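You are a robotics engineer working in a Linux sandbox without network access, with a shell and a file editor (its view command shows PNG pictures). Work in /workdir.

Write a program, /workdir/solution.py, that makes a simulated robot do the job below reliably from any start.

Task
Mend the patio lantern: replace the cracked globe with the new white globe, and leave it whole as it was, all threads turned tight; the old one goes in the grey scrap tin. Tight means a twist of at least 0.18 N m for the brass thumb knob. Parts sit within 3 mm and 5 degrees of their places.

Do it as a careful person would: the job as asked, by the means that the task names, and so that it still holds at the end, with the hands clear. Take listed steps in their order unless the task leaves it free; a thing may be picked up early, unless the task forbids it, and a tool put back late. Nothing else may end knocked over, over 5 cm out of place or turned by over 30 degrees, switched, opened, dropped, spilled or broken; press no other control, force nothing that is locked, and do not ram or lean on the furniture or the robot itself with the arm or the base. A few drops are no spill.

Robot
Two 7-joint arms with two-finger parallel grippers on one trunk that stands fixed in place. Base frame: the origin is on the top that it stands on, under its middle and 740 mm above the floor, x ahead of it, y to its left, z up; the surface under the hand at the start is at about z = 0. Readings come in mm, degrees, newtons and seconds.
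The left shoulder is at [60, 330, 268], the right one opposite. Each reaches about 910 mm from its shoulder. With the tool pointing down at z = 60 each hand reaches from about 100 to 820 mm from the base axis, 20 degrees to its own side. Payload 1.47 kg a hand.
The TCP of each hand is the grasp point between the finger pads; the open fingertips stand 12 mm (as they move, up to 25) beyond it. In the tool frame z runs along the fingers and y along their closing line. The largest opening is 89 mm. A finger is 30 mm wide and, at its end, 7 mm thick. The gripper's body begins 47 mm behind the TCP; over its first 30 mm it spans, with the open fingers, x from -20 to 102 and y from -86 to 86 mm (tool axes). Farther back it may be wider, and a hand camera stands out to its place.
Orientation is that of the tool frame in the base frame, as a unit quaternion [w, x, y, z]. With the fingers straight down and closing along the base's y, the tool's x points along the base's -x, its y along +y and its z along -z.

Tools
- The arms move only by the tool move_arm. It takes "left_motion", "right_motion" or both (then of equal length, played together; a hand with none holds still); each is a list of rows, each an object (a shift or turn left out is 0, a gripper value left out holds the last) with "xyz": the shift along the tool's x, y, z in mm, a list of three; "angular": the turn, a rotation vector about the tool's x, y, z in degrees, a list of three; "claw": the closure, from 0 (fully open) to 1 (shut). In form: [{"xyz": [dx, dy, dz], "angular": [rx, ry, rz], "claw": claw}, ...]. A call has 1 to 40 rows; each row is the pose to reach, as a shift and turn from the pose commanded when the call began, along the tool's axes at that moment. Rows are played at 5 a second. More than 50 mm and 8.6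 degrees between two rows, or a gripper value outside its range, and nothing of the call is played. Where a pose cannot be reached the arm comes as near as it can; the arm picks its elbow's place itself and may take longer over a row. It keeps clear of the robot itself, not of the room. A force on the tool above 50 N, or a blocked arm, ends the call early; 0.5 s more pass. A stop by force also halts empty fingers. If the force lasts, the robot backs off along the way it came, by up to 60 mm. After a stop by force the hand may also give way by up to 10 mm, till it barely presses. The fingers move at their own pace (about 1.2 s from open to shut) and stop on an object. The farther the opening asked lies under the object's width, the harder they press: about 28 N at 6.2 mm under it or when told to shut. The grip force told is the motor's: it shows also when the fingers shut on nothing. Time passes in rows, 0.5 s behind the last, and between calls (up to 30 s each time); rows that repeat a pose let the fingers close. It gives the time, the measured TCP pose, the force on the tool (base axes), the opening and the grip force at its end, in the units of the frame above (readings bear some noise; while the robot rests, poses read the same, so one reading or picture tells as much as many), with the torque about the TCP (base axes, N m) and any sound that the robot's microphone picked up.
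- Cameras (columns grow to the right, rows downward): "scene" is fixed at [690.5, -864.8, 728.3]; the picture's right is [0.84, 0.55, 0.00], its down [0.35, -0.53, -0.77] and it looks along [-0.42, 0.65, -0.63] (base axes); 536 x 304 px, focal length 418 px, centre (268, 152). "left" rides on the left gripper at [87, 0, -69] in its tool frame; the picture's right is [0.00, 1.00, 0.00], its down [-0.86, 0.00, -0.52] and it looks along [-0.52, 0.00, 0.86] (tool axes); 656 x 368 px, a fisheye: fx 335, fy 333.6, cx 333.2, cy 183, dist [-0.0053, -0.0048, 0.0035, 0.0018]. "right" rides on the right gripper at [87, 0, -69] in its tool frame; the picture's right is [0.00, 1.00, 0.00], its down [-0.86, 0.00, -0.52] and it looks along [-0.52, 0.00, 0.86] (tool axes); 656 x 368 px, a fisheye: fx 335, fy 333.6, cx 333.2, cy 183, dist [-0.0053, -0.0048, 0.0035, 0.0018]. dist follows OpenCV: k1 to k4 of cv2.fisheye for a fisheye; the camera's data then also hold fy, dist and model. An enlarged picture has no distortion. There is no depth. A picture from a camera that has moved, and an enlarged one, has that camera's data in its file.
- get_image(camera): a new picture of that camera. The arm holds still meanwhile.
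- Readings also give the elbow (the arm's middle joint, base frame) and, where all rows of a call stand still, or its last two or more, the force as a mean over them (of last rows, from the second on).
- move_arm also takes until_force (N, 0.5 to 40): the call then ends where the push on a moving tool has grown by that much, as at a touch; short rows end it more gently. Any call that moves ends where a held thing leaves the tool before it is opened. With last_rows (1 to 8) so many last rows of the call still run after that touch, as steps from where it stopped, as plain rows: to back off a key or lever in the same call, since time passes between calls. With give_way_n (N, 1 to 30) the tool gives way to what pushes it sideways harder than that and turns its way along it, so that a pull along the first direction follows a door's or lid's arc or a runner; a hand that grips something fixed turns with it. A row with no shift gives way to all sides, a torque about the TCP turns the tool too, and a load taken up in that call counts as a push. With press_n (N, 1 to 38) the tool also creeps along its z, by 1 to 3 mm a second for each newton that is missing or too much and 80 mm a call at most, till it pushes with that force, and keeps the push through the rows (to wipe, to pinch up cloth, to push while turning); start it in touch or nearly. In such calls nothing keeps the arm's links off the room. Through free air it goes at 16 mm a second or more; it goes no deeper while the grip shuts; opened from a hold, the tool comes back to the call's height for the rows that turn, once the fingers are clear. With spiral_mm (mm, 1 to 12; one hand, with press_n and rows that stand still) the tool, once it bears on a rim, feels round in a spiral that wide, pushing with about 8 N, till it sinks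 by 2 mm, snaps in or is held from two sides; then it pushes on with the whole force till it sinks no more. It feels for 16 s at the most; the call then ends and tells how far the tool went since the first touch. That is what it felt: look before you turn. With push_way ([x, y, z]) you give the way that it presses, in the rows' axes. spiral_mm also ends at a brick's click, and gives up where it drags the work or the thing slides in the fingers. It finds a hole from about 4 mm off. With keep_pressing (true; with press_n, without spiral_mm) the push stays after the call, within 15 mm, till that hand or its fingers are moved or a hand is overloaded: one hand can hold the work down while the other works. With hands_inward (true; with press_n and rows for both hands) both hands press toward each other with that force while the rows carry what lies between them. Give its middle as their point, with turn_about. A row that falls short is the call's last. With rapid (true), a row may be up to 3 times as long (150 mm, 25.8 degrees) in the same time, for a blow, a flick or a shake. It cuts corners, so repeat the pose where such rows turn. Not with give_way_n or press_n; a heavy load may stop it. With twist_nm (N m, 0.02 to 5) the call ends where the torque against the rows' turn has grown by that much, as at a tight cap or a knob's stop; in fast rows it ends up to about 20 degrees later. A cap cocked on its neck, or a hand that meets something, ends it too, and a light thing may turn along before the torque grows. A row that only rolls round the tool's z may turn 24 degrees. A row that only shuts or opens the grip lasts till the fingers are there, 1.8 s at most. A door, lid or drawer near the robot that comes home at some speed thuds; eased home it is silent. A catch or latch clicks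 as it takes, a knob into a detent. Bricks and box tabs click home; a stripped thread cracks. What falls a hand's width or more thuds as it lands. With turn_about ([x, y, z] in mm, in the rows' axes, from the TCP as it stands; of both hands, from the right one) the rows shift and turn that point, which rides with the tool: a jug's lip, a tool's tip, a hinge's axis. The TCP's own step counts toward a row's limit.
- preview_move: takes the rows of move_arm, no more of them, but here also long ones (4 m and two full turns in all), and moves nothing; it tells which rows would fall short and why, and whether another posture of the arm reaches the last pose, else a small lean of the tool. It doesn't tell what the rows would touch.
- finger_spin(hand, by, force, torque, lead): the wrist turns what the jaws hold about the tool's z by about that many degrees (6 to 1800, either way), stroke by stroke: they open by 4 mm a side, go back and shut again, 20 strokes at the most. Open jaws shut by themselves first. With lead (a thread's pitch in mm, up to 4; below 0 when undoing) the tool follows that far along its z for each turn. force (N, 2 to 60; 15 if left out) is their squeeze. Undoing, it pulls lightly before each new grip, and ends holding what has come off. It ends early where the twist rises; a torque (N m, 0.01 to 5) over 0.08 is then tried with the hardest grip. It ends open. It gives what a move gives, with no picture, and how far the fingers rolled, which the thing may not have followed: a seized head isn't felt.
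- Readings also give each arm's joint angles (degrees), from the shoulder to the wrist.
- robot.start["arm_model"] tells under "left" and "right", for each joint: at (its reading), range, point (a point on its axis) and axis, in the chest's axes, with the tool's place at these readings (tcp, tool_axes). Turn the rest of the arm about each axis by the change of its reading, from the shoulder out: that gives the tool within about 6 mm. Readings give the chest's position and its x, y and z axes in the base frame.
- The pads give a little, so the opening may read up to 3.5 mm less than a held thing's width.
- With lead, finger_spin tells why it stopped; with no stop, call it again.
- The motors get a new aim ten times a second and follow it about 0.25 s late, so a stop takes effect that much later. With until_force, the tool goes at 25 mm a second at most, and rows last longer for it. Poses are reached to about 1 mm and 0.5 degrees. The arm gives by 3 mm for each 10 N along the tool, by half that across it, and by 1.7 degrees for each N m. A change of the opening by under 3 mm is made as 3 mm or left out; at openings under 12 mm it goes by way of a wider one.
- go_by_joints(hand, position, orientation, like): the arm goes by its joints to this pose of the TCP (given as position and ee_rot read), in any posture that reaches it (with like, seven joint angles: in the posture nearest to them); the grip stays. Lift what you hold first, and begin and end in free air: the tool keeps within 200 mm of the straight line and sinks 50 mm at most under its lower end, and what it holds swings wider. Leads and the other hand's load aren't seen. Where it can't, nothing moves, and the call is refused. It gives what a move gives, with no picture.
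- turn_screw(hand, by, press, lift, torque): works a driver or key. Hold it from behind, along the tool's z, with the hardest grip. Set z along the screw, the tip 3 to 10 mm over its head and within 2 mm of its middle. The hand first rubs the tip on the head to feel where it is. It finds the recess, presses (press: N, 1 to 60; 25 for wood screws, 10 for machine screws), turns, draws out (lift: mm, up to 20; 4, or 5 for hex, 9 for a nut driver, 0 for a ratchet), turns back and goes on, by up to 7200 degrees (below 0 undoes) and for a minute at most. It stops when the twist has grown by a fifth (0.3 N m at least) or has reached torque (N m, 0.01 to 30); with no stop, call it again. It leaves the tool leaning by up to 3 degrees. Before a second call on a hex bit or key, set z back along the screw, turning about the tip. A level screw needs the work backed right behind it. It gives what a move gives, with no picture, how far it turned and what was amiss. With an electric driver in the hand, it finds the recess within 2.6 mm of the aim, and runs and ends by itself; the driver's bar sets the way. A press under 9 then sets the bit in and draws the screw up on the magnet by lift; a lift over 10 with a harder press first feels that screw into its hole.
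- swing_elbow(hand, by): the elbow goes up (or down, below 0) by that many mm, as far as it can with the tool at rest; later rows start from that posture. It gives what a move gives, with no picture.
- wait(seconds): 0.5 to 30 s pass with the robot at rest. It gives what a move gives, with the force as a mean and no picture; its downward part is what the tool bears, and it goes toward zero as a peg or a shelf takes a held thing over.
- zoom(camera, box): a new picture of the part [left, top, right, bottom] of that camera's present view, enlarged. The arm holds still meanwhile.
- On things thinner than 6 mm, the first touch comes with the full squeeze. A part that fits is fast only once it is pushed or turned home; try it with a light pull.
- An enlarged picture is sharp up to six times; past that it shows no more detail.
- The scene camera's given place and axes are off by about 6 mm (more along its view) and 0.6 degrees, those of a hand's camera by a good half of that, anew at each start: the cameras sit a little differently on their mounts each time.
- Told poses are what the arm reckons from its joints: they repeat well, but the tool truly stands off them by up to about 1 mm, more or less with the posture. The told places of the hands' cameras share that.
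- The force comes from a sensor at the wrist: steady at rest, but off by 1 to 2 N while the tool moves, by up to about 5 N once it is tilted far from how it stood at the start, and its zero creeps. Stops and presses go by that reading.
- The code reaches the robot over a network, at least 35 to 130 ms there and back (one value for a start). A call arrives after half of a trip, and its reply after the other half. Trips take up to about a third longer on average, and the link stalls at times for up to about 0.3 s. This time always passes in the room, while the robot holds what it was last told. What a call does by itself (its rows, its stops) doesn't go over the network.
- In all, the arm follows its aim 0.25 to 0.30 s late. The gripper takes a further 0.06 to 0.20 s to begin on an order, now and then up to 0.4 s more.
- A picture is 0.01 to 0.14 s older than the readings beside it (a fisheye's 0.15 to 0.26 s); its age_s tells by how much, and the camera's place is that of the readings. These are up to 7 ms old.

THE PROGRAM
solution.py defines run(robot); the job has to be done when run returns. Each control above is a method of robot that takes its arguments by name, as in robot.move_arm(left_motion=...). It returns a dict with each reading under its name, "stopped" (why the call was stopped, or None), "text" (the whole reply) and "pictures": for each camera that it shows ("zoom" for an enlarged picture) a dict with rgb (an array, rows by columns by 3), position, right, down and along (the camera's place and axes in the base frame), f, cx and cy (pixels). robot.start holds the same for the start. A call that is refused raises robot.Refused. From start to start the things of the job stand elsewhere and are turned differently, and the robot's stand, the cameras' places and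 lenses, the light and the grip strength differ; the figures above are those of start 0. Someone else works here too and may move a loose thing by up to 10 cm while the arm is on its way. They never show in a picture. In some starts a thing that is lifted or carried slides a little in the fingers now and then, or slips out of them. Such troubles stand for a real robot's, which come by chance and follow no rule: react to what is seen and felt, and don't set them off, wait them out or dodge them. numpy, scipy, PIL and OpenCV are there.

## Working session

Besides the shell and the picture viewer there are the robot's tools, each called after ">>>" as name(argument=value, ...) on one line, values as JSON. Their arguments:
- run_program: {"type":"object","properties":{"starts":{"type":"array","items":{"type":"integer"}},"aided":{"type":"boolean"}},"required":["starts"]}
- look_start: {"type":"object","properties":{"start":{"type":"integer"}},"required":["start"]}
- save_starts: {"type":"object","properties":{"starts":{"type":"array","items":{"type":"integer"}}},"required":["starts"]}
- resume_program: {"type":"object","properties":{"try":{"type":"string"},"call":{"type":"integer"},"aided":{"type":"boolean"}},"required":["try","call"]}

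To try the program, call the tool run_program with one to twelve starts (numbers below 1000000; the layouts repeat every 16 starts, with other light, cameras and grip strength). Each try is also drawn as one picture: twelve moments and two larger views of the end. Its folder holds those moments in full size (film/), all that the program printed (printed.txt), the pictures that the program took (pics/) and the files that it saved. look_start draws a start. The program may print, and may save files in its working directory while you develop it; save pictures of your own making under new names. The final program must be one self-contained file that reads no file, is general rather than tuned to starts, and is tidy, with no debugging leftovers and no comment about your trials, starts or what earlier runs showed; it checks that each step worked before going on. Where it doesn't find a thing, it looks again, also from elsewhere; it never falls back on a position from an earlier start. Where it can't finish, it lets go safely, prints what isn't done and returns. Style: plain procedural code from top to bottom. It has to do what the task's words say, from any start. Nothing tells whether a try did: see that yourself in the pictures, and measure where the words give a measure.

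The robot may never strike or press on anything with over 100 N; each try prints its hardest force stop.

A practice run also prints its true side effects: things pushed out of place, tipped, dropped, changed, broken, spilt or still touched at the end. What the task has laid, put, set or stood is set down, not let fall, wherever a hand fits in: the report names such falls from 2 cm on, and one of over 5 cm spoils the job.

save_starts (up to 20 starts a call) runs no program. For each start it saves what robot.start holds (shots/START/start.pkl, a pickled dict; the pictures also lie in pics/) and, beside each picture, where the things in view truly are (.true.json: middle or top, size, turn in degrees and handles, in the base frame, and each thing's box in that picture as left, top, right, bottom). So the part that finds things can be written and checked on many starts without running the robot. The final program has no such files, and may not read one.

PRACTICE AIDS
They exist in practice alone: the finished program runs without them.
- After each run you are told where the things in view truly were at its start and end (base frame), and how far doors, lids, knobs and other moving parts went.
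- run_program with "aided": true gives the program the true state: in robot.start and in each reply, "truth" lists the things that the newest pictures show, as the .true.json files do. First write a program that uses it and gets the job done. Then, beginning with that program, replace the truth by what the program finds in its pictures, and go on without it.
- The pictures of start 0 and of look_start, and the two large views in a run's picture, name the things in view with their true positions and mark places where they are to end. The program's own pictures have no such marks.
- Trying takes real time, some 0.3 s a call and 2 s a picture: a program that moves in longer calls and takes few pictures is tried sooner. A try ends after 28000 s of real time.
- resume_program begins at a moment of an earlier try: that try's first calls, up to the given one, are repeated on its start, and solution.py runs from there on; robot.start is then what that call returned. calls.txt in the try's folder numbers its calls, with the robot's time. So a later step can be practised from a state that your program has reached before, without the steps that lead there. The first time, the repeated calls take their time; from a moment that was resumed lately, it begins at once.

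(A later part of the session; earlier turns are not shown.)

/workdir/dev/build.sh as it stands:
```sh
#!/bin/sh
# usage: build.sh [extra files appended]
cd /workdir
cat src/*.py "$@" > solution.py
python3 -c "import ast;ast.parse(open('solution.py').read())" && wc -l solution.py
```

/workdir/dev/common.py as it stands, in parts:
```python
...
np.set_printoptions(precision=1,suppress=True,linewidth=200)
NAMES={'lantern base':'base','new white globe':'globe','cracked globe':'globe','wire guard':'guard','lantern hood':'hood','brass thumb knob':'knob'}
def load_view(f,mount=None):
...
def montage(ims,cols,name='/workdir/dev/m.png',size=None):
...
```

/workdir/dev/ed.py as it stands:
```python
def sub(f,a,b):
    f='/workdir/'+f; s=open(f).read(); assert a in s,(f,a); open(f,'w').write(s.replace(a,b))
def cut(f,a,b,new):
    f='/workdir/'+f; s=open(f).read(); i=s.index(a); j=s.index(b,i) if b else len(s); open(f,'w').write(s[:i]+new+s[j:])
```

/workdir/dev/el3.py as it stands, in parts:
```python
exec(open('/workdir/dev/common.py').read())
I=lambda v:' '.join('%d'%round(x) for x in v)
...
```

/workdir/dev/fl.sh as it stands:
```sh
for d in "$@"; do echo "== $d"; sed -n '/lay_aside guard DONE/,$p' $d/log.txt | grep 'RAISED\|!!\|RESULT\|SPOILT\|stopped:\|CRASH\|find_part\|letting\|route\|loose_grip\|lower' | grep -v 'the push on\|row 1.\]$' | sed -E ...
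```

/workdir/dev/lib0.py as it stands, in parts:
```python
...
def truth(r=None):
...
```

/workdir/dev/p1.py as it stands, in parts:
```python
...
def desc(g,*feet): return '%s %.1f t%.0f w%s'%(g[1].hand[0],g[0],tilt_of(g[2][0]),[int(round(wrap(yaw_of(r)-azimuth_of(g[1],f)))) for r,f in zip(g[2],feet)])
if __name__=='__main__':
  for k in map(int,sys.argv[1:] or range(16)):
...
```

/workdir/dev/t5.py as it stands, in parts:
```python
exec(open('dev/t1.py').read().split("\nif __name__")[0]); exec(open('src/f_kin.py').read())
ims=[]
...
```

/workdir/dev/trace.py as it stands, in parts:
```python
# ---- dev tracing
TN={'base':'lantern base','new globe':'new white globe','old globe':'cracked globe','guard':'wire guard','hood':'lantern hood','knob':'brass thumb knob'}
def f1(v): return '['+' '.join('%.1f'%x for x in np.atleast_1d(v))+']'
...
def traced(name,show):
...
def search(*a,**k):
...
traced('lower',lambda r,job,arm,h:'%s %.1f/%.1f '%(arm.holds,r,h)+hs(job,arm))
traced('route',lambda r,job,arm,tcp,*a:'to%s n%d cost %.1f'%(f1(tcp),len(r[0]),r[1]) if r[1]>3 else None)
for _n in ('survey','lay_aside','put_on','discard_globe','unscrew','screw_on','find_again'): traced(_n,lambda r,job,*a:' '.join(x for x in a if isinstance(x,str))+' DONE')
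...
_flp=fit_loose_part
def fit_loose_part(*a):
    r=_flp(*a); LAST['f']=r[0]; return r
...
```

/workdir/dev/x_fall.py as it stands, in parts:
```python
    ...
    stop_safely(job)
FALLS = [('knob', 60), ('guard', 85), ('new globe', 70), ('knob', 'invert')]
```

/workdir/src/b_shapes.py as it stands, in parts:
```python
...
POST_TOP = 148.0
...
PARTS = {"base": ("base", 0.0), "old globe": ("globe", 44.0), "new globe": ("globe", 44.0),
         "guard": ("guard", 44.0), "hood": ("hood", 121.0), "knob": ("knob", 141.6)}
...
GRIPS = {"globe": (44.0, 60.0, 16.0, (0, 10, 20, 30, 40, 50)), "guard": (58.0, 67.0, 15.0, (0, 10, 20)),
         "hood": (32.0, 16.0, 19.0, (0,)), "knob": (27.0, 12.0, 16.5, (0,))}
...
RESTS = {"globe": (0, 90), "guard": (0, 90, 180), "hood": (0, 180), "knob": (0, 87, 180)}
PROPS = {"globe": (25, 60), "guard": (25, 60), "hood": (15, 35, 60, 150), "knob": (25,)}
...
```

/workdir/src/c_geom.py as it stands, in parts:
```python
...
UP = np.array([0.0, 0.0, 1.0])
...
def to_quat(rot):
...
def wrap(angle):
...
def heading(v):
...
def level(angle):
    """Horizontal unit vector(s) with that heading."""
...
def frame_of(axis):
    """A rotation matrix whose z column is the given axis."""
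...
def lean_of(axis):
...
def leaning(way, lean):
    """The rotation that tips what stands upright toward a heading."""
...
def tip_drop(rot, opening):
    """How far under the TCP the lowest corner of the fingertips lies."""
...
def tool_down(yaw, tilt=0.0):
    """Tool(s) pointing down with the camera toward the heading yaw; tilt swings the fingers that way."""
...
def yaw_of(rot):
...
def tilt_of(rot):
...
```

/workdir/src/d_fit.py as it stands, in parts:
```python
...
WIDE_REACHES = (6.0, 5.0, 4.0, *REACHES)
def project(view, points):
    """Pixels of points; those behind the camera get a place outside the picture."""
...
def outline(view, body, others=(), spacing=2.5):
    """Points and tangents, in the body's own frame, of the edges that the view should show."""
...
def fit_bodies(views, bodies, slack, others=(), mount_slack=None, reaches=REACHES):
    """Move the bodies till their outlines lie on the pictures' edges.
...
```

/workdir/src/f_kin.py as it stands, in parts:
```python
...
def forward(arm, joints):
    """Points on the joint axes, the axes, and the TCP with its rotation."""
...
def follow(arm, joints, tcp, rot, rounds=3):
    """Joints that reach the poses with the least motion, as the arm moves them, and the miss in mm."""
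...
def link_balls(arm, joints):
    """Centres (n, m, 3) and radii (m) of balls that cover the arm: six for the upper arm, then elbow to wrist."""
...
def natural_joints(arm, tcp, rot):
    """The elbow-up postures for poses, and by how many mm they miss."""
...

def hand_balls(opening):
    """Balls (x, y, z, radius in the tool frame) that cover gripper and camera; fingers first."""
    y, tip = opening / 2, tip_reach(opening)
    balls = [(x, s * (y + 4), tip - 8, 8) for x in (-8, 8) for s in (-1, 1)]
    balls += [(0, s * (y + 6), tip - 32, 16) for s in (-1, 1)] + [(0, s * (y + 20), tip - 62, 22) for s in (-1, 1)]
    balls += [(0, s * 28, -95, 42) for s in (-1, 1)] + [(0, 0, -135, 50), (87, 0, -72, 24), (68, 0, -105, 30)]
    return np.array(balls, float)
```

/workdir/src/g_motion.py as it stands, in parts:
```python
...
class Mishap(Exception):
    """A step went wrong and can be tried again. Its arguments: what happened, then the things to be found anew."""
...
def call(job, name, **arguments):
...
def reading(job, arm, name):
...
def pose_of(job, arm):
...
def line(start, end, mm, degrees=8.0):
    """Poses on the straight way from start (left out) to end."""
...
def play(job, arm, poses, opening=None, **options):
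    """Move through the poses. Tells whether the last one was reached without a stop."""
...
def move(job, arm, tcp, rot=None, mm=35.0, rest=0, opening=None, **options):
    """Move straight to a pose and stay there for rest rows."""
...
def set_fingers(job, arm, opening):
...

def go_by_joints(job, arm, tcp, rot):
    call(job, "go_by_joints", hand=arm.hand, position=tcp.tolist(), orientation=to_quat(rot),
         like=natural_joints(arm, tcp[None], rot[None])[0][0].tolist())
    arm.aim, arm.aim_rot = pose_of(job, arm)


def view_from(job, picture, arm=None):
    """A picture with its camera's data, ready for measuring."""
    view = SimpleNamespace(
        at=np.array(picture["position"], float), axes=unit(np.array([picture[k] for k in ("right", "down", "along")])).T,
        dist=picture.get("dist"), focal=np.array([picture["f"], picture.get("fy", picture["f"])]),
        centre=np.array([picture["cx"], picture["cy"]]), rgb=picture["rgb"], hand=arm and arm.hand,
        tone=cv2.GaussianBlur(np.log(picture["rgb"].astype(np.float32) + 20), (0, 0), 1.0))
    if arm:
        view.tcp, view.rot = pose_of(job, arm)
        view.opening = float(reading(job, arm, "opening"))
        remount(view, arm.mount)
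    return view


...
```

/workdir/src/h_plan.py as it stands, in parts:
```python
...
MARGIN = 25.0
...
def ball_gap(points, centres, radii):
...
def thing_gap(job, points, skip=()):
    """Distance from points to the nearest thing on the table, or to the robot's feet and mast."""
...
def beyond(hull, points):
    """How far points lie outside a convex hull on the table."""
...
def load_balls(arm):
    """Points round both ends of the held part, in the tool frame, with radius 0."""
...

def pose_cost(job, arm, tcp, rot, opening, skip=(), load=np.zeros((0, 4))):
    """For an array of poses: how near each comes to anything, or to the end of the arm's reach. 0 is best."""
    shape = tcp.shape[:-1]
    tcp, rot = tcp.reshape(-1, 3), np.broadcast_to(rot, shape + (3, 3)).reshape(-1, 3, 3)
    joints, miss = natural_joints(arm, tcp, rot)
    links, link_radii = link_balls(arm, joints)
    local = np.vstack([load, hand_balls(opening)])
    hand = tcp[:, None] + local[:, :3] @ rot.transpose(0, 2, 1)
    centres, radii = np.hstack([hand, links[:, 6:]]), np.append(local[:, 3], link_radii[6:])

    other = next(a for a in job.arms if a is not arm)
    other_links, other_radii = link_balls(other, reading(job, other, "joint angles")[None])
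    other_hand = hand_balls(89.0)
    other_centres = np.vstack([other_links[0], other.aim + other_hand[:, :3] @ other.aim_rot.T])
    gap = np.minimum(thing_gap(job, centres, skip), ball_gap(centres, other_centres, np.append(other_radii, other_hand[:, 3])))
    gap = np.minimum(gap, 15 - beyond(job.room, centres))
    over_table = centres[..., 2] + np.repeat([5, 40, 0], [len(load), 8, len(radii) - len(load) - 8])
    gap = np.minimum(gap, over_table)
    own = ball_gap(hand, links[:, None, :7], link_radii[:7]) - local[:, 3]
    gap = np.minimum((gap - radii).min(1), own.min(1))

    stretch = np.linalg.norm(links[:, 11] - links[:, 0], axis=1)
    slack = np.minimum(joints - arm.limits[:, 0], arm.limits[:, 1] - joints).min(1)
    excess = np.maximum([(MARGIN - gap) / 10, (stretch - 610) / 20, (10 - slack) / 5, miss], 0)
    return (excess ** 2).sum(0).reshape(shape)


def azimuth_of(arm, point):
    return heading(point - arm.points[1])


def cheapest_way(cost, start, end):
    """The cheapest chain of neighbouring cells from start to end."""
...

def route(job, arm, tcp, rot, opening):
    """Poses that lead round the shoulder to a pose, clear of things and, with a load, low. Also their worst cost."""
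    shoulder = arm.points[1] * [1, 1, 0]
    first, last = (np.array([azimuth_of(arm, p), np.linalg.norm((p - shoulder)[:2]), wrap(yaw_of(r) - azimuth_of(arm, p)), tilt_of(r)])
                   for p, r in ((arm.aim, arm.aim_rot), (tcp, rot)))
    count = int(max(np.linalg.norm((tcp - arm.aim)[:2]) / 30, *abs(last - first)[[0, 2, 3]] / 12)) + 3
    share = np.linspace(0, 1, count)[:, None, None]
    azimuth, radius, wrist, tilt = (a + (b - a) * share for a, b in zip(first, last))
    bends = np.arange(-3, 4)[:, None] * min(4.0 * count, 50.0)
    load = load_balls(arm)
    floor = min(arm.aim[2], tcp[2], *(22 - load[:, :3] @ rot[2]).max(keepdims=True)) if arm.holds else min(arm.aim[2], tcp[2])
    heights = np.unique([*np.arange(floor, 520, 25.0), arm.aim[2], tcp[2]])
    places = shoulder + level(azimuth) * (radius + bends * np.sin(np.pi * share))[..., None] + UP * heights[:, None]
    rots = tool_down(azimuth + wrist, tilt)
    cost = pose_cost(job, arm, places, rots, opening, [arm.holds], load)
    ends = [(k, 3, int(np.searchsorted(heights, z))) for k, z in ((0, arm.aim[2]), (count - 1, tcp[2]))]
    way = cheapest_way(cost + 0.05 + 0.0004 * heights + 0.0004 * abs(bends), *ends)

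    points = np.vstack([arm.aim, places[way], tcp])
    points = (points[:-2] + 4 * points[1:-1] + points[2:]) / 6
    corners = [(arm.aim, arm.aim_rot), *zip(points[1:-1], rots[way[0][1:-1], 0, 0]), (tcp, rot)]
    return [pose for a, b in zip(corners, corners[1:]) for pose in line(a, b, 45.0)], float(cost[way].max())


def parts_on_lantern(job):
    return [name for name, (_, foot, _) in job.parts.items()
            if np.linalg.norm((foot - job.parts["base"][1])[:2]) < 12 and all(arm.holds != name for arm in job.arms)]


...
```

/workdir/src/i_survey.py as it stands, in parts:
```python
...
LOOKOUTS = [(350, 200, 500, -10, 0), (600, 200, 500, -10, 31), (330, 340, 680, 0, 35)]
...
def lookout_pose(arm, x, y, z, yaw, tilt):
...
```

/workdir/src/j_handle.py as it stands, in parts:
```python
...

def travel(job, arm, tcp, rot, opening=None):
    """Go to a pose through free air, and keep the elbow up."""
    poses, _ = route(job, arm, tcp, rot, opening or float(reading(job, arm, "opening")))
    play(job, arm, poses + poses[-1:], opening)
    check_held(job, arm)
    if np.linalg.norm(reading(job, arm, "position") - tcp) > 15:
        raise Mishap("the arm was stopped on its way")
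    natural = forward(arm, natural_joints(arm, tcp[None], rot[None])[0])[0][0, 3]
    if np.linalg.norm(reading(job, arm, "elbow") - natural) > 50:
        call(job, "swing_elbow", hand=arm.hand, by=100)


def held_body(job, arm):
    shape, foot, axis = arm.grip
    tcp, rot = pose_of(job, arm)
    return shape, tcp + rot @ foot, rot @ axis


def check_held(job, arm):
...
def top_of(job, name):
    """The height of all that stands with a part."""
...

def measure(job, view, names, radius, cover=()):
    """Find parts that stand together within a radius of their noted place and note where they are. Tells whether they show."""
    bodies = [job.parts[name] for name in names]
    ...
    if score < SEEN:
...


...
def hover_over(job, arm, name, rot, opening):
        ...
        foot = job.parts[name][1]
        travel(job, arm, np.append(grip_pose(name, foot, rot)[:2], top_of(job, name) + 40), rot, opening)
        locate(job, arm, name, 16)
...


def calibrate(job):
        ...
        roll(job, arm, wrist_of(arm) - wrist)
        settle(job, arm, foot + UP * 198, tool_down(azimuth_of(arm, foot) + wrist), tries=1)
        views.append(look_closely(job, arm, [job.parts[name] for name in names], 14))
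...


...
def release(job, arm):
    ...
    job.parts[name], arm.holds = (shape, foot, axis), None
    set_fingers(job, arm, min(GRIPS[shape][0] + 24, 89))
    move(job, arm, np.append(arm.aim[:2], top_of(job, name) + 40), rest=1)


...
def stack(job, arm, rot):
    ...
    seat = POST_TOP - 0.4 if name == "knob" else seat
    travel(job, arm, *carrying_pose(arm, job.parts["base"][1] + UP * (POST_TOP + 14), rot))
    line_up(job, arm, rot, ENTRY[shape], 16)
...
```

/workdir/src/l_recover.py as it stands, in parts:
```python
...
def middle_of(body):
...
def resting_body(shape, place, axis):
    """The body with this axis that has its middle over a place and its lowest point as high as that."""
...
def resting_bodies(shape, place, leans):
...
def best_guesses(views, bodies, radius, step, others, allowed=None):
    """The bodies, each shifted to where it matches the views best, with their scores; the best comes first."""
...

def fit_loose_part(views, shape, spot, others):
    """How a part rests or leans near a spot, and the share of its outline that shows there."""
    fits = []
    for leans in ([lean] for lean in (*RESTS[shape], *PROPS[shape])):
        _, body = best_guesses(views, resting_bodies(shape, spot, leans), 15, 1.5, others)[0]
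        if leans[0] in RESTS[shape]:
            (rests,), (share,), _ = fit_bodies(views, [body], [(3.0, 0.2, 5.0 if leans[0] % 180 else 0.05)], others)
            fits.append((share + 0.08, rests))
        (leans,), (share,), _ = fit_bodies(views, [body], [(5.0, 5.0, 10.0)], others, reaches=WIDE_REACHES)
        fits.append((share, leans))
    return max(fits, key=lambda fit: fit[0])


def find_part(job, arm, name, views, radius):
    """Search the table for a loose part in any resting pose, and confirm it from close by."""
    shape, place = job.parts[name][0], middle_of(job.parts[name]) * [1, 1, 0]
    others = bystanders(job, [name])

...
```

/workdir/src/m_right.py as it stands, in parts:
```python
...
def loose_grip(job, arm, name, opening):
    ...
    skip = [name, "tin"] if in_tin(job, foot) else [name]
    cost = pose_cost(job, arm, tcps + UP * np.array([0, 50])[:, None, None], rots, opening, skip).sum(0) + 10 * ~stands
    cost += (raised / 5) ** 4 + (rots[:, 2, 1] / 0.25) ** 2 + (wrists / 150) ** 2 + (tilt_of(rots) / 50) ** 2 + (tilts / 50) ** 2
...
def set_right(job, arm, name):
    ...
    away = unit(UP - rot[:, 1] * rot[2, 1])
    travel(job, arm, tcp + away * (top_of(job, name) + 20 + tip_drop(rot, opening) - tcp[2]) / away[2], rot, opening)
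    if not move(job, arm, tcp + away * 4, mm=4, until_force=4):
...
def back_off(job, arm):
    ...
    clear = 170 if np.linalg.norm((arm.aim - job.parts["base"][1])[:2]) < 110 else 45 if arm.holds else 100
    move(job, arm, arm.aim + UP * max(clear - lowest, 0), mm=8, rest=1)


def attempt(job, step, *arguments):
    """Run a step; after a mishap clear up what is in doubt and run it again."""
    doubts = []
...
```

```bash
cd /workdir; cat > /tmp/e3.py <<'E'
exec(open('/workdir/dev/ed.py').read())
cut('src/h_plan.py','def pose_cost','def azimuth_of','''def posture_cost(job, arm, joints, opening, skip, load):
    """For postures: how near each comes to anything, to a joint's end, or to a straight elbow or wrist. 0 is best."""
    _, _, tcp, rot = forward(arm, joints)
    links, link_radii = link_balls(arm, joints)
    local = np.vstack([load, hand_balls(opening)])
    hand = tcp[:, None] + local[:, :3] @ rot.transpose(0, 2, 1)
    centres, radii = np.hstack([hand, links[:, 6:]]), np.append(local[:, 3], link_radii[6:])

    other = next(a for a in job.arms if a is not arm)
    other_links, other_radii = link_balls(other, reading(job, other, "joint angles")[None])
    other_hand = hand_balls(89.0)
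    other_centres = np.vstack([other_links[0], other.aim + other_hand[:, :3] @ other.aim_rot.T])
    over_table = centres[..., 2] + np.repeat([5, 40, 0], [len(load), 8, len(radii) - len(load) - 8])    # load and fingers may be low
    gap = np.min([thing_gap(job, centres, skip), ball_gap(centres, other_centres, np.append(other_radii, other_hand[:, 3])),
                  15 - beyond(job.room, centres), over_table], axis=0)
    own = ball_gap(hand, links[:, None, :7], link_radii[:7]) - local[:, 3]
    gap = np.minimum((gap - radii).min(1), own.min(1))

    slack = np.minimum(joints - arm.limits[:, 0], arm.limits[:, 1] - joints).min(1)
    excess = [(MARGIN - gap) / 10, (10 - slack) / 5, (65 - joints[:, 3]) / 20, (abs(joints[:, 4]) - 90) / 10, (15 - joints[:, 5]) / 5]
    return (np.maximum(excess, 0) ** 2).sum(0)


def pose_cost(job, arm, tcp, rot, opening, skip=(), load=np.zeros((0, 4))):
    """The cost of an array of poses in their natural postures."""
    shape = tcp.shape[:-1]
    joints, miss = natural_joints(arm, tcp.reshape(-1, 3), np.broadcast_to(rot, shape + (3, 3)).reshape(-1, 3, 3))
    return (posture_cost(job, arm, joints, opening, skip, load) + miss ** 2).reshape(shape)


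''')
cut('src/h_plan.py','def route(','def parts_on_lantern','''def route_through(job, arm, corners, tcp, rot, opening):
    """The cost and the poses of the best way through corners (azimuth, radius, wrist, tilt); it may rise, sink and bend."""
    steps = [corners[0]]
    for a, b in zip(corners, corners[1:]):
        length = np.hypot(np.radians(b[0] - a[0]) * max(a[1], b[1]), b[1] - a[1])
        steps += [*np.linspace(a, b, int(max(length / 30, *abs(b - a)[2:] / 12)) + 3)[1:]]
    azimuth, radius, wrist, tilt = np.array(steps).T[..., None, None]
    bends = np.arange(-3, 4)[:, None] * min(4.0 * len(steps), 50.0)
    bulge = np.sin(np.linspace(0, np.pi, len(steps)))[:, None, None]
    load = load_balls(arm)
    floor = min(arm.aim[2], tcp[2], (22 - load[:, :3] @ rot[2]).max() if arm.holds else np.inf)
    heights = np.unique([*np.arange(floor, 520, 25.0), arm.aim[2], tcp[2]])
    places = arm.points[1] * [1, 1, 0] + level(azimuth) * (radius + bends * bulge)[..., None] + UP * heights[:, None]
    rots = tool_down(azimuth + wrist, tilt)
    cost = pose_cost(job, arm, places, rots, opening, [arm.holds], load) + 0.02 + 0.0008 * heights + 0.0004 * abs(bends)
    way = cheapest_way(cost, *((k, 3, int(np.searchsorted(heights, z))) for k, z in ((0, arm.aim[2]), (len(steps) - 1, tcp[2]))))

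    points = np.vstack([arm.aim, places[way], tcp])
    points = (points[:-2] + 4 * points[1:-1] + points[2:]) / 6
    poses = [(arm.aim, arm.aim_rot), *zip(points[1:-1], rots[way[0][1:-1], 0, 0]), (tcp, rot)]
    return float(cost[way].sum()), [pose for a, b in zip(poses, poses[1:]) for pose in line(a, b, 45.0)]


def route(job, arm, tcp, rot, opening):
    """Poses that lead round the shoulder to a pose, clear of things and low."""
    first, last = (np.array([azimuth_of(arm, p), np.linalg.norm((p - arm.points[1])[:2]), wrap(yaw_of(r) - azimuth_of(arm, p)), tilt_of(r)])
                   for p, r in ((arm.aim, arm.aim_rot), (tcp, rot)))
    plans = [[first, last]]
    if max(first[3], last[3]) > 10:    # with the tool upright on the way
        plans.append([first, first * [1, 1, 1, 0], last * [1, 1, 1, 0], last])
    if arm.holds and abs(first[2] - last[2]) > 30:    # turning at the lower end
        plans.append([first, np.append(first[:2], last[2:]) if arm.aim[2] < tcp[2] else np.append(last[:2], first[2:]), last])
    return min((route_through(job, arm, corners, tcp, rot, opening) for corners in plans), key=lambda found: found[0])[1]


''')
sub('src/f_kin.py','def hand_balls','''def drift_of(arm, joints):
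    """How far, in mm, the arm in these postures is from its natural ones; and those."""
    natural, _ = natural_joints(arm, *forward(arm, joints)[2:])
    return np.linalg.norm(link_balls(arm, joints)[0] - link_balls(arm, natural)[0], axis=-1).max(1), natural


def is_flipped(joints):
    """Whether the elbow or the wrist has gone through its straight position."""
    return joints[3] < 12 or joints[5] < -10 or abs(joints[4]) > 130


def hand_balls''')
cut('src/g_motion.py','def go_by_joints','def view_from(','''def go_by_joints(job, arm, tcp, rot, joints=None):
    """Go to a pose in a given posture, or else in the natural one."""
    joints = natural_joints(arm, tcp[None], rot[None])[0][0] if joints is None else joints
    call(job, "go_by_joints", hand=arm.hand, position=tcp.tolist(), orientation=to_quat(rot), like=joints.tolist())
    arm.aim, arm.aim_rot = pose_of(job, arm)


def straighten(job, arm):
    """Swing the elbow back to its natural place, in steps so short that the tool hardly moves."""
    tcp, rot = arm.aim, arm.aim_rot
    for _ in range(8):
        joints = reading(job, arm, "joint angles")[None]
        drift, natural = drift_of(arm, joints)
        if is_flipped(joints[0]):
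            raise Mishap("the arm is in an awkward posture")
        if drift[0] < 25:
            return
        step = (natural - joints) * min(25.0 / abs(natural - joints).max(), 1.0)
        go_by_joints(job, arm, tcp, rot, follow(arm, joints + step, tcp[None], rot[None])[0][0])


''')
cut('src/j_handle.py','def travel(','def held_body','''def sound_rows(job, arm, poses, opening):
    """How many of the poses the arm can follow before its own choice of posture gets it into trouble."""
    joints = [reading(job, arm, "joint angles")[None]]
    for tcp, rot in poses:
        joints.append(follow(arm, joints[-1], tcp[None], rot[None], 4)[0])
    joints = np.vstack(joints[1:])
    drift, natural = drift_of(arm, joints)
    cost, least = (posture_cost(job, arm, j, opening, [arm.holds], load_balls(arm)) for j in (joints, natural))
    return int(np.append((drift > 140) | (drift > 25) & (cost > least + 1), True).argmax())


def travel(job, arm, tcp, rot, opening=None):
    """Go to a pose through free air, and keep the elbow up."""
    width = opening or float(reading(job, arm, "opening"))
    poses = route(job, arm, tcp, rot, width) + [(tcp, rot)]
    while poses:
        count = sound_rows(job, arm, poses, width)
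        if count < min(3, len(poses)):
            straighten(job, arm)
            count = max(sound_rows(job, arm, poses, width), 3)
        play(job, arm, poses[:count], opening)
        check_held(job, arm)
        if np.linalg.norm(reading(job, arm, "position") - poses[:count][-1][0]) > 15:
            raise Mishap("the arm was stopped on its way")
        poses = poses[count:]
    if drift_of(arm, reading(job, arm, "joint angles")[None])[0][0] > 70:
        straighten(job, arm)
        check_held(job, arm)


''')
sub('src/j_handle.py','''def measure(job''','''def height_over(job, name, rot, opening):
    """The height of the TCP at which the fingertips clear all that stands with a part."""
    return top_of(job, name) + 12 + tip_drop(rot, opening)


def measure(job''')
sub('src/j_handle.py','[:2], top_of(job, name) + 40), rot, opening)','[:2], height_over(job, name, rot, opening)), rot, opening)')
sub('src/j_handle.py','''    set_fingers(job, arm, min(GRIPS[shape][0] + 24, 89))
    move(job, arm, np.append(arm.aim[:2], top_of(job, name) + 40), rest=1)''','''    opening = min(GRIPS[shape][0] + 24, 89)
    set_fingers(job, arm, opening)
    move(job, arm, np.append(arm.aim[:2], height_over(job, name, arm.aim_rot, opening)), rest=1)''')
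sub('src/j_handle.py','foot + UP * 198','foot + UP * 192')
sub('src/j_handle.py','(POST_TOP + 14)','(POST_TOP + 12)')
sub('src/m_right.py','(top_of(job, name) + 20 + tip_drop(rot, opening) - tcp[2])','(height_over(job, name, rot, opening) - tcp[2])')
sub('src/m_right.py','''max(clear - lowest, 0), mm=8, rest=1)
''','''max(clear - lowest, 0), mm=8, rest=1)
    if is_flipped(reading(job, arm, "joint angles")):
        move(job, arm, np.append(arm.aim[:2], max(arm.aim[2], 330)))
        go_by_joints(job, arm, *lookout_pose(arm, *LOOKOUTS[0]))
''')
sub('dev/trace.py',"""traced('route',lambda r,job,arm,tcp,*a:'to%s n%d cost %.1f'%(f1(tcp),len(r[0]),r[1]) if r[1]>3 else None)""",
"""def _rc(r,job,arm,tcp,rot,op):
    c=pose_cost(job,arm,np.array([p[0] for p in r]),np.array([p[1] for p in r]),op,[arm.holds],load_balls(arm))
    return 'to%s n%d cost %.1f at %d ends %.1f %.1f'%(f1(tcp),len(r),c.max(),c.argmax(),c[0],c[-1]) if c.max()>max(4,c[0]+1) else None
traced('route',_rc)
traced('go_by_joints',lambda r,job,arm,tcp,rot,j=None:None if j is None else 'off %s like %s drift %.0f'%(f1(arm.aim-tcp),f1(abs(reading(job,arm,'joint angles')-j).max()),drift_of(arm,reading(job,arm,'joint angles')[None])[0][0]))""")
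E
python3 /tmp/e3.py; dev/build.sh; python3 dev/p1.py | cut -c1-250 | sed -E 's/\[\([^|]*\)\] //'; python3 dev/p2.py 0 3 5 8 12 13 15
```

```text
1704 solution.py
 0 r |k d147 r 0.0 t0 w[0,0] |h d135 r 0.0 t0 w[0,30] |g d150 r 0.8 t10 w[0,120] |old r 0.0 t0 w[0,0] or l 0.0 t0 w[0] |new r 0.0 t0 w[0,0] or r 0.0 t0 w[0] 1.1s
 1 r |k d131 r 0.1 t0 w[0,30] |h d155 r 0.0 t0 w[0,0] |g d183 r 0.0 t0 w[0,0] |old r 0.0 t0 w[0,0] or r 0.0 t0 w[0] |new r 2.2 t40 w[0,-30] or l 0.6 t30 w[0] 1.1s
 2 l |k d129 l 0.1 t0 w[0,-45] |h d157 l 0.0 t0 w[0,-30] |g d215 l 0.0 t0 w[0,0] |old l 1.9 t30 w[-45,0] or r 0.6 t30 w[0] |new l 0.0 t0 w[0,0] or r 0.0 t0 w[0] 1.2s
 3 r |k d123 r 0.1 t0 w[0,-15] |h d152 r 0.0 t0 w[0,0] |g d217 r 0.0 t0 w[0,0] |old r 0.0 t0 w[0,0] or l 0.0 t0 w[0] |new r 0.0 t0 w[0,0] or l 0.0 t0 w[0] 1.3s
 4 r |k d139 r 0.0 t0 w[0,15] |h d152 r 0.0 t0 w[0,0] |g d134 r 0.0 t0 w[0,30] |old r 0.0 t0 w[0,0] or l 0.0 t0 w[0] |new r 0.0 t0 w[0,0] or r 0.0 t0 w[0] 1.1s
 5 r |k d128 r 0.4 t0 w[0,45] |h d245 r 0.0 t0 w[0,0] |g d291 r 0.0 t0 w[0,0] |old r 0.0 t0 w[0,0] or r 0.0 t0 w[0] |new r 0.0 t0 w[0,0] or l 0.0 t0 w[0] 1.1s
 6 l |k d120 l 0.2 t0 w[0,-60] |h d200 l 0.0 t0 w[0,0] |g d171 l 0.2 t0 w[0,0] |old l 1.9 t30 w[-45,0] or r 0.6 t30 w[0] |new l 0.0 t0 w[-15,0] or l 0.0 t0 w[-15] 1.1s
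 7 l |k d121 l 0.1 t0 w[0,0] |h d150 l 0.0 t0 w[0,0] |g d128 l 0.1 t0 w[0,-45] |old l 1.7 t30 w[-45,0] or r 0.6 t30 w[0] |new l 0.0 t0 w[0,0] or r 0.0 t0 w[0] 1.1s
 8 r |k d125 r 0.2 t0 w[0,0] |h d138 r 1.0 t0 w[0,-90] |g d211 r 1.2 t20 w[-120,-45] |old r 1.2 t20 w[-120,-15] or r 0.0 t0 w[0] |new r 1.2 t20 w[45,-120] or r 0.0 t0 w[0] 1.0s
 9 r |k d120 r 0.1 t0 w[0,30] |h d147 r 0.0 t0 w[0,0] |g d175 r 0.0 t0 w[0,0] |old r 0.0 t0 w[0,0] or l 0.0 t0 w[0] |new r 0.1 t10 w[0,0] or r 0.1 t10 w[0] 1.1s
10 r |k d133 r 0.0 t0 w[0,30] |h d152 r 0.0 t0 w[0,0] |g d216 r 0.0 t0 w[0,0] |old r 0.0 t0 w[0,0] or l 0.0 t0 w[0] |new r 0.5 t20 w[0,0] or l 0.0 t0 w[0] 1.1s
11 r |k d120 r 0.0 t0 w[0,-15] |h d148 r 0.0 t0 w[0,0] |g d129 r 0.0 t0 w[0,0] |old r 1.2 t30 w[-30,0] or r 0.6 t30 w[0] |new r 0.0 t0 w[0,0] or r 0.0 t0 w[0] 1.2s
12 r |k d122 r 0.0 t0 w[0,15] |h d165 r 0.0 t0 w[0,0] |g d216 r 0.0 t0 w[0,0] |old r 0.8 t20 w[-75,0] or l 0.0 t0 w[0] |new r 3.2 t20 w[135,-75] or r 2.5 t40 w[120] 1.1s
13 r |k d121 r 0.0 t0 w[0,0] |h d137 r 0.0 t0 w[0,0] |g d153 r 0.2 t0 w[0,0] |old r 0.3 t0 w[0,0] or r 0.0 t0 w[0] |new r 3.1 t40 w[-135,-75] or r 1.8 t40 w[-135] 1.1s
14 l |k d127 l 0.0 t0 w[0,0] |h d151 l 0.0 t0 w[0,0] |g d146 l 0.0 t0 w[0,-30] |old l 1.9 t30 w[-30,0] or r 0.6 t30 w[0] |new l 0.0 t0 w[0,0] or l 0.0 t0 w[0] 1.2s
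15 r |k d151 r 10.3 t0 w[15,0] |h d214 r 15.1 t0 w[30,0] |g d237 r 0.3 t10 w[0,0] |old r 0.2 t10 w[0,0] or l 0.0 t0 w[0] |new r 0.2 t10 w[0,0] or r 0.0 t0 w[0] 1.4s
 0 |kn -32>55(6,0) |kn 2>5(0,0) -35>55(1,0) |gu 0>0(2,0) -35>55(0,0) |gu -35>55(0,0) |kn -35>55(1,2) -35>55(1,0) |ne -0>0(0,0) 55>-35(1,0)
 3 |kn 8>5(0,0) -35>55(1,0) |kn -8>-5(0,0) -35>55(1,0) |gu -35>55(0,0) |gu -35>55(0,0) |kn -35>55(2,0) -35>55(1,0) |ne -0>0(0,0) 55>-35(0,0)
 5 |kn 57>-30(8,1) |kn -32>55(4,0) |gu -35>55(1,0) |gu 60>-30(1,0) |kn 55>-35(3,1) -35>55(1,0) |ne 5>5(1,0) -35>55(0,0)
 8 |kn 7>10(0,0) -35>55(1,0) |kn -32>55(6,0) |gu -35>55(3,0) |gu -0>0(0,0) -35>55(0,0) |kn -35>55(1,1) -35>55(1,0) |ne -35>55(0,0)
12 |kn -32>55(5,0) |kn -8>-5(0,0) 55>-35(0,2) |gu -5>-5(1,0) 55>-35(0,0) |gu -35>55(0,0) |kn -35>55(1,0) -35>55(1,0) |ne 5>5(2,0) -35>55(0,0)
13 |kn -32>55(1,0) |kn -3>0(4,0) 55>-35(0,2) |gu -35>55(0,0) |gu -35>55(0,0) |kn -35>55(1,0) -35>55(1,0) |ne -0>0(1,0) 55>-35(0,0)
15 |kn -2>-5(1,0) -35>55(1,0) |kn 8>5(3,0) -35>55(1,0) |gu -35>55(4,0) |gu 55>-35(0,0) |kn -35>55(11,0) -35>55(1,0) |ne -35>55(2,0)
```

```bash
cd /workdir; sed -i 's/+ 10 \* ~stands/+ 7.5 * ~stands/' src/m_right.py; cat > dev/q1.py <<'E'
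exec(open('/workdir/dev/common.py').read())
import re
TN={'new globe':'new white globe','guard':'wire guard','hood':'lantern hood','knob':'brass thumb knob'}
for d in sys.argv[1:]:
    L=open(d+'/log.txt').read(); m=re.search(r'calibrate \w+ \[(.*?)\] \[(.*?)\]',L); mount=np.array([*map(float,m[1].split()),*np.radians([*map(float,m[2].split())])])
    F=sorted(glob.glob(d+'/v*_zoom.pkl')); calls=[pickle.load(open(f,'rb'))['call'] for f in F]
    for m in list(re.finditer(r'#(\d+) t\d+ find_part True sh\S+ \[.*?\] (.*?) err',L))[:7]:
        i=calls.index(int(m[1])); V=[load_view(f,mount) for f in F[i-2:i+1]]; name=m[2]; t=V[-1].truth[TN[name]]; spot=np.array(t['centre'])*[1,1,0]
        out='%s %s t%d:'%(m[1],name,t['tilt']); t0=time.time()
        for sh in ('knob','guard','globe','hood'):
            s,b=fit_loose_part(V,sh,spot,[]); out+=' %s %.2f/%.2f/%.0f'%(sh,s,search(V,[b],1.0,1.0)[1],lean_of(b[2]))
        print(out,'%.0fs'%(time.time()-t0))
E
python3 dev/q1.py runs/022_start14 runs/022_start0
```

```text
190 knob t63: knob 0.11/0.08/0 guard 0.25/0.15/89 globe 0.25/0.18/90 hood 0.20/0.08/180 31s
213 knob t85: knob 0.90/0.83/85 guard 0.16/0.15/180 globe 0.23/0.19/0 hood 0.26/0.28/0 30s
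237 knob t0: knob 0.91/0.94/0 guard 0.16/0.12/90 globe 0.18/0.18/0 hood 0.26/0.29/0 30s
261 guard t90: knob 0.54/0.66/87 guard 0.50/0.54/90 globe 0.52/0.57/90 hood 0.35/0.48/62 27s
289 guard t0: knob 0.43/0.47/0 guard 0.89/0.91/0 globe 0.36/0.39/90 hood 0.29/0.31/0 25s
314 new globe t90: knob 0.25/0.36/80 guard 0.27/0.25/91 globe 0.76/0.94/90 hood 0.24/0.21/0 27s
336 new globe t90: knob 0.32/0.34/85 guard 0.23/0.24/91 globe 0.78/0.92/91 hood 0.22/0.20/180 25s
171 knob t0: knob 0.90/0.95/2 guard 0.18/0.15/0 globe 0.19/0.15/90 hood 0.25/0.26/0 29s
194 guard t90: knob 0.53/0.59/84 guard 0.66/0.81/90 globe 0.56/0.65/90 hood 0.37/0.45/60 24s
217 guard t90: knob 0.56/0.64/86 guard 0.55/0.73/90 globe 0.50/0.61/90 hood 0.42/0.52/60 27s
245 guard t90: knob 0.53/0.60/87 guard 0.67/0.78/90 globe 0.55/0.66/90 hood 0.37/0.38/0 23s
268 guard t90: knob 0.47/0.56/0 guard 0.52/0.70/91 globe 0.53/0.61/90 hood 0.34/0.44/38 26s
293 guard t0: knob 0.46/0.51/86 guard 0.93/0.92/0 globe 0.41/0.47/0 hood 0.29/0.37/60 24s
367 knob t85: knob 0.87/0.83/85 guard 0.25/0.14/89 globe 0.23/0.19/0 hood 0.27/0.25/0 28s
```

```bash
cd /workdir; grep -c '7.5 \* ~stands' src/m_right.py; cat > dev/q2.py <<'E'
exec(open('/workdir/dev/common.py').read())
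import re
TN={'new globe':'new white globe','guard':'wire guard','hood':'lantern hood','knob':'brass thumb knob'}
def close_views(d,callno):
    L=open(d+'/log.txt').read(); m=re.search(r'calibrate \w+ \[(.*?)\] \[(.*?)\]',L); mount=np.array([*map(float,m[1].split()),*np.radians([*map(float,m[2].split())])])
    F=sorted(glob.glob(d+'/v*_zoom.pkl')); calls=[pickle.load(open(f,'rb'))['call'] for f in F]
    i=calls.index(callno); return [load_view(f,mount) for f in F[i-2:i+1]]
def overlay(v,b):
    im=v.rgb.copy(); p,_=outline(v,b,[],2.0)
    for u in project(v,b[1]+p@frame_of(b[2]).T): cv2.circle(im,(int(round(u[0])),int(round(u[1]))),1,(255,0,0),-1)
    return im
if __name__=='__main__':
    ims=[]
    for a in sys.argv[2:]:
        d,c=a.split(':'); V=close_views(d,int(c)); name=sys.argv[1]; t=V[-1].truth[TN[name]]
        s,b=fit_loose_part(V,PARTS[name][0],np.array(t['centre'])*[1,1,0],[]); print(s,middle_of(b)-t['centre'],b[2],t,V[0].rgb.shape)
        ims+=[overlay(v,b) for v in V]
    montage(ims,3,size=(520,520))
E
python3 dev/q2.py guard runs/022_start14:261 runs/022_start0:268
```

```text
1
0.4990751445086705 [1.7 1.7 0. ] [-0.5  0.9  0. ] {'name': 'wire guard', 'centre': [396.0, 195.0, 29.0], 'size': [58.0, 58.0, 75.0], 'yaw': 24.0, 'tilt': 90, 'foot_top_z': [-6.0, 64.0]} (656, 656, 3)
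0.5217391304347826 [-2.   0.  -0.5] [-0.1 -1.  -0. ] {'name': 'wire guard', 'centre': [327.0, -108.0, 29.0], 'size': [58.0, 58.0, 75.0], 'yaw': -5.0, 'tilt': 90, 'foot_top_z': [-12.0, 70.0]} (656, 656, 3)
```

View /workdir/dev/m.png

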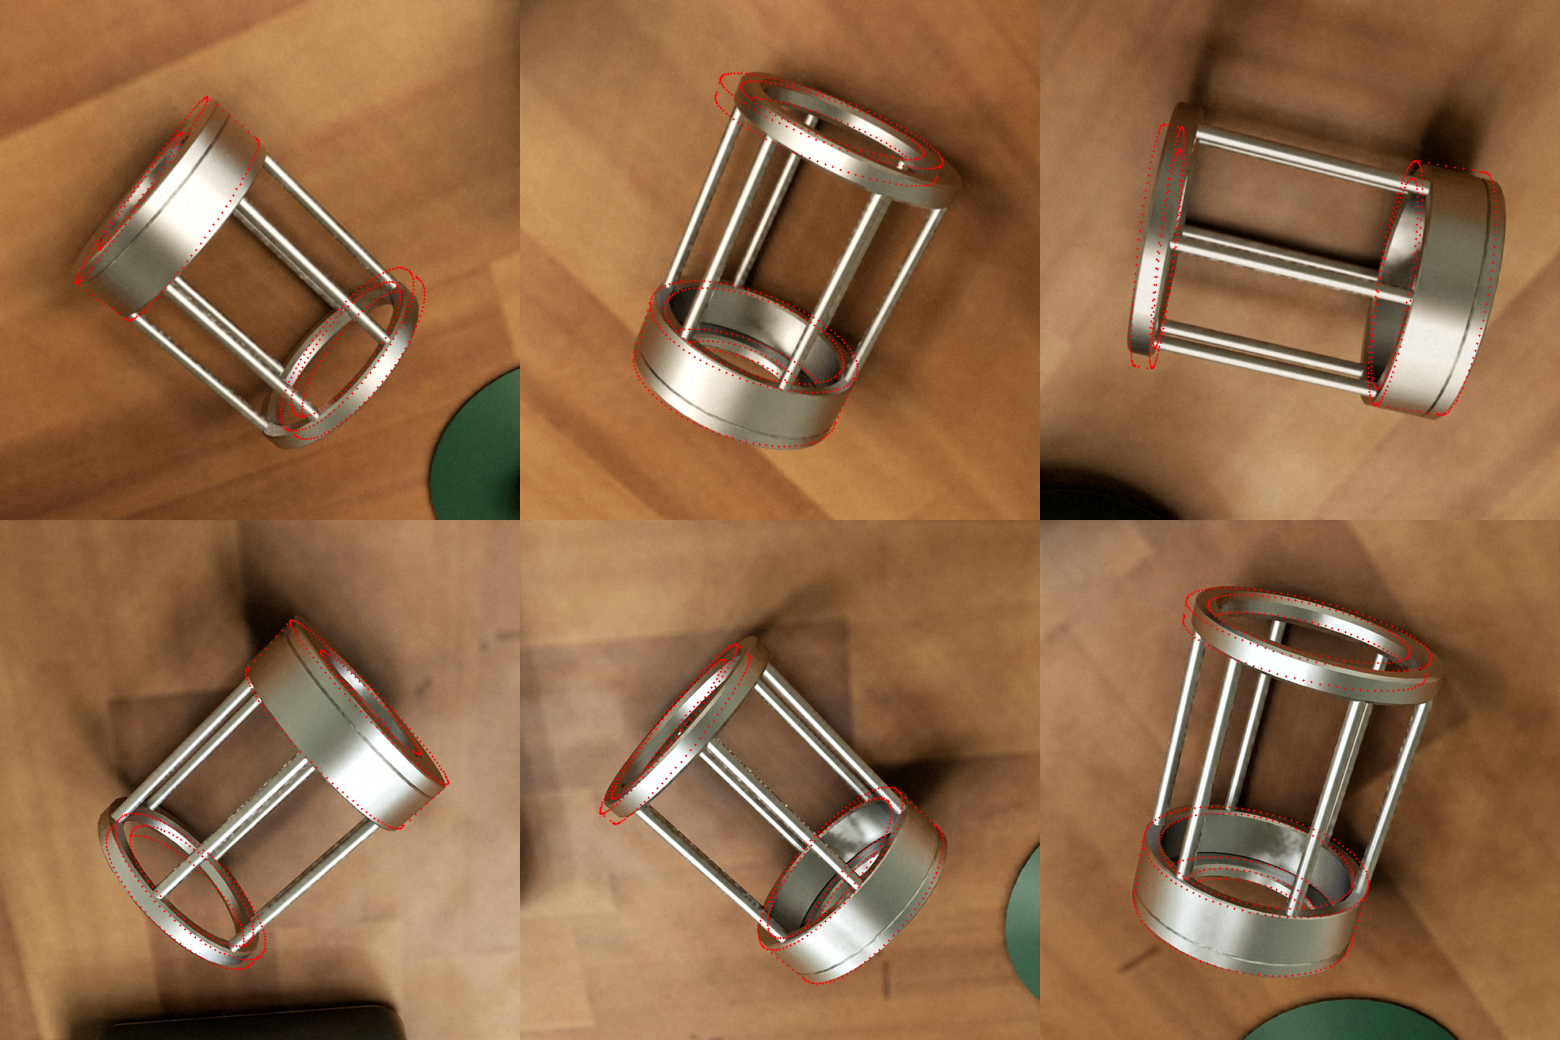

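```bash
cd /workdir; cat > /tmp/e4.py <<'E'
exec(open('/workdir/dev/ed.py').read())
cut('src/l_recover.py','def fit_loose_part','def find_part','''def fit_loose_part(views, shape, spot, others):
    """How a part rests or leans near a spot, and the share of its outline that shows there."""
    fits = []
    for lean in (*RESTS[shape], *PROPS[shape]):
        _, body = best_guesses(views, resting_bodies(shape, spot, [lean]), 16, 2.0, others)[0]
        place = np.append(middle_of(body)[:2], spot[2])
        ways = heading(body[2]) + (np.arange(-9, 10, 3) if lean % 180 else np.zeros(1))
        _, body = best_guesses(views, [resting_body(shape, place, leaning(way, lean)[:, 2]) for way in ways], 5, 1.0, others)[0]
        if lean in RESTS[shape]:
            (resting,), (share,), _ = fit_bodies(views, [body], [(3.0, 0.2, 5.0 if lean % 180 else 0.05)], others)
            fits.append((share + 0.08, resting))
        (propped,), (share,), _ = fit_bodies(views, [body], [(5.0, 5.0, 10.0)], others, reaches=WIDE_REACHES)
        fits.append((share, propped))
    return max(fits, key=lambda fit: fit[0])


''')
sub('dev/x_fall.py',"FALLS = [('knob', 60), ('guard', 85), ('new globe', 70), ('knob', 'invert')]","FALLS = [('knob', 60), ('guard', 85), ('new globe', 70), ('hood', 110), ('guard', 'invert')]")
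E
python3 /tmp/e4.py; python3 dev/q2.py guard runs/022_start14:261 runs/022_start0:268 runs/022_start0:217 runs/022_start0:194 | cut -c1-60; dev/build.sh dev/trace.py dev/x_fall.py dev/wrap.py
```

```text
0.7223745173745173 [-0.1  0.9  0.1] [-0.4  0.9  0. ] {'name'
0.761859617137648 [-0.8 -0.1 -0.6] [-0.1 -1.  -0. ] {'name':
0.7000461467466543 [-0.6 -0.1 -1.2] [-0.8  0.6 -0. ] {'name'
0.6842267050912584 [-0.8 -1.  -0.7] [-0.9  0.3 -0. ] {'name'
1827 solution.py
```

>>> run_program(starts=[0,5,13,15], aided=true)

```text
start 0: the program ran to its end; ended at 1331 s after 554 calls; force stops 0; side effects: none; picture: runs/023_start0/film.png
truly, at the start (base frame, mm): lantern base middle [411.0, -463.0, 74.0], turned -177.0 degrees; new white globe middle [497.0, -229.0, 35.0], turned -18.0 degrees; wire guard middle [411.0, -463.0, 82.0], turned -177.0 degrees; lantern hood middle [411.0, -463.0, 131.0], turned -177.0 degrees; brass thumb knob middle [411.0, -463.0, 151.0], turned -177.0 degrees; cracked globe middle [411.0, -463.0, 79.0], turned -177.0 degrees; lantern scrap top [226.0, 14.0, 4.0], turned -45.0 degrees; lantern leaflet middle [583.0, -19.0, 133.0], turned -31.0 degrees; grey scrap tin middle [226.0, 14.0, 15.0], turned -45.0 degrees
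truly, at the end (base frame, mm):

start 5: the program ran to its end; ended at 970 s after 544 calls; force stops 0; side effects: lantern knob on the floor; picture: runs/023_start5/film.png
truly, at the start (base frame, mm): lantern base middle [314.0, -326.0, 74.0], turned 177.0 degrees; new white globe middle [375.0, -169.0, 35.0], turned -166.0 degrees; wire guard middle [314.0, -326.0, 82.0], turned 177.0 degrees; lantern hood middle [314.0, -326.0, 131.0], turned 177.0 degrees; brass thumb knob middle [314.0, -326.0, 151.0], turned 177.0 degrees; cracked globe middle [314.0, -326.0, 79.0], turned 177.0 degrees; lantern scrap top [370.0, 250.0, 4.0], turned -90.0 degrees; lantern leaflet middle [589.0, -54.0, 133.0], turned -96.0 degrees; grey scrap tin middle [370.0, 250.0, 15.0], turned -90.0 degrees
truly, at the end (base frame, mm): lantern base middle [313.0, -327.0, 74.0], turned 177.0 degrees; new white globe middle [375.0, -169.0, 35.0], turned -166.0 degrees; wire guard middle [392.0, -252.0, 38.0], turned -126.0 degrees; lantern hood middle [273.0, -84.0, 11.0], turned -110.0 degrees; brass thumb knob middle [-425.0, -853.0, -727.0], turned 153.0 degrees; cracked globe middle [313.0, -327.0, 79.0], turned 177.0 degrees; lantern scrap top [370.0, 250.0, 4.0], turned -90.0 degrees

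start 13: the program ran to its end; ended at 949 s after 394 calls; force stops 0; side effects: none; picture: runs/023_start13/film.png
truly, at the start (base frame, mm): lantern base middle [166.0, -141.0, 74.0], turned 141.0 degrees; new white globe middle [34.0, -210.0, 35.0], turned 62.0 degrees; wire guard middle [166.0, -141.0, 82.0], turned 141.0 degrees; lantern hood middle [166.0, -141.0, 131.0], turned 141.0 degrees; brass thumb knob middle [166.0, -141.0, 151.0], turned 141.0 degrees; cracked globe middle [166.0, -141.0, 79.0], turned 141.0 degrees; lantern scrap top [370.0, 150.0, 4.0], turned -90.0 degrees; lantern leaflet middle [665.0, 34.0, 133.0], turned -101.0 degrees; grey scrap tin middle [370.0, 150.0, 15.0], turned -90.0 degrees
truly, at the end (base frame, mm): lantern base middle [167.0, -142.0, 74.0], turned 140.0 degrees; new white globe middle [97.0, -140.0, 35.0], turned 102.0 degrees; wire guard middle [162.0, 115.0, 38.0], turned -156.0 degrees; lantern hood middle [288.0, -9.0, 11.0], turned -138.0 degrees; brass thumb knob middle [413.0, -59.0, 10.0], turned -87.0 degrees; cracked globe middle [167.0, -142.0, 79.0], turned 140.0 degrees; lantern scrap top [370.0, 150.0, 4.0], turned -90.0 degrees

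start 15: the program ran to its end; ended at 984 s after 428 calls; force stops 0; side effects: none; picture: runs/023_start15/film.png
truly, at the start (base frame, mm): lantern base middle [737.0, -170.0, 74.0], turned -124.0 degrees; new white globe middle [615.0, -108.0, 35.0], turned 54.0 degrees; wire guard middle [737.0, -170.0, 82.0], turned -124.0 degrees; lantern hood middle [737.0, -170.0, 131.0], turned -124.0 degrees; brass thumb knob middle [737.0, -170.0, 151.0], turned -124.0 degrees; cracked globe middle [737.0, -170.0, 79.0], turned -124.0 degrees; lantern scrap top [300.0, 20.0, 4.0], turned 0.0 degrees; lantern leaflet middle [530.0, 279.0, 133.0], turned -20.0 degrees; grey scrap tin middle [300.0, 20.0, 15.0], turned 0.0 degrees
truly, at the end (base frame, mm):
```

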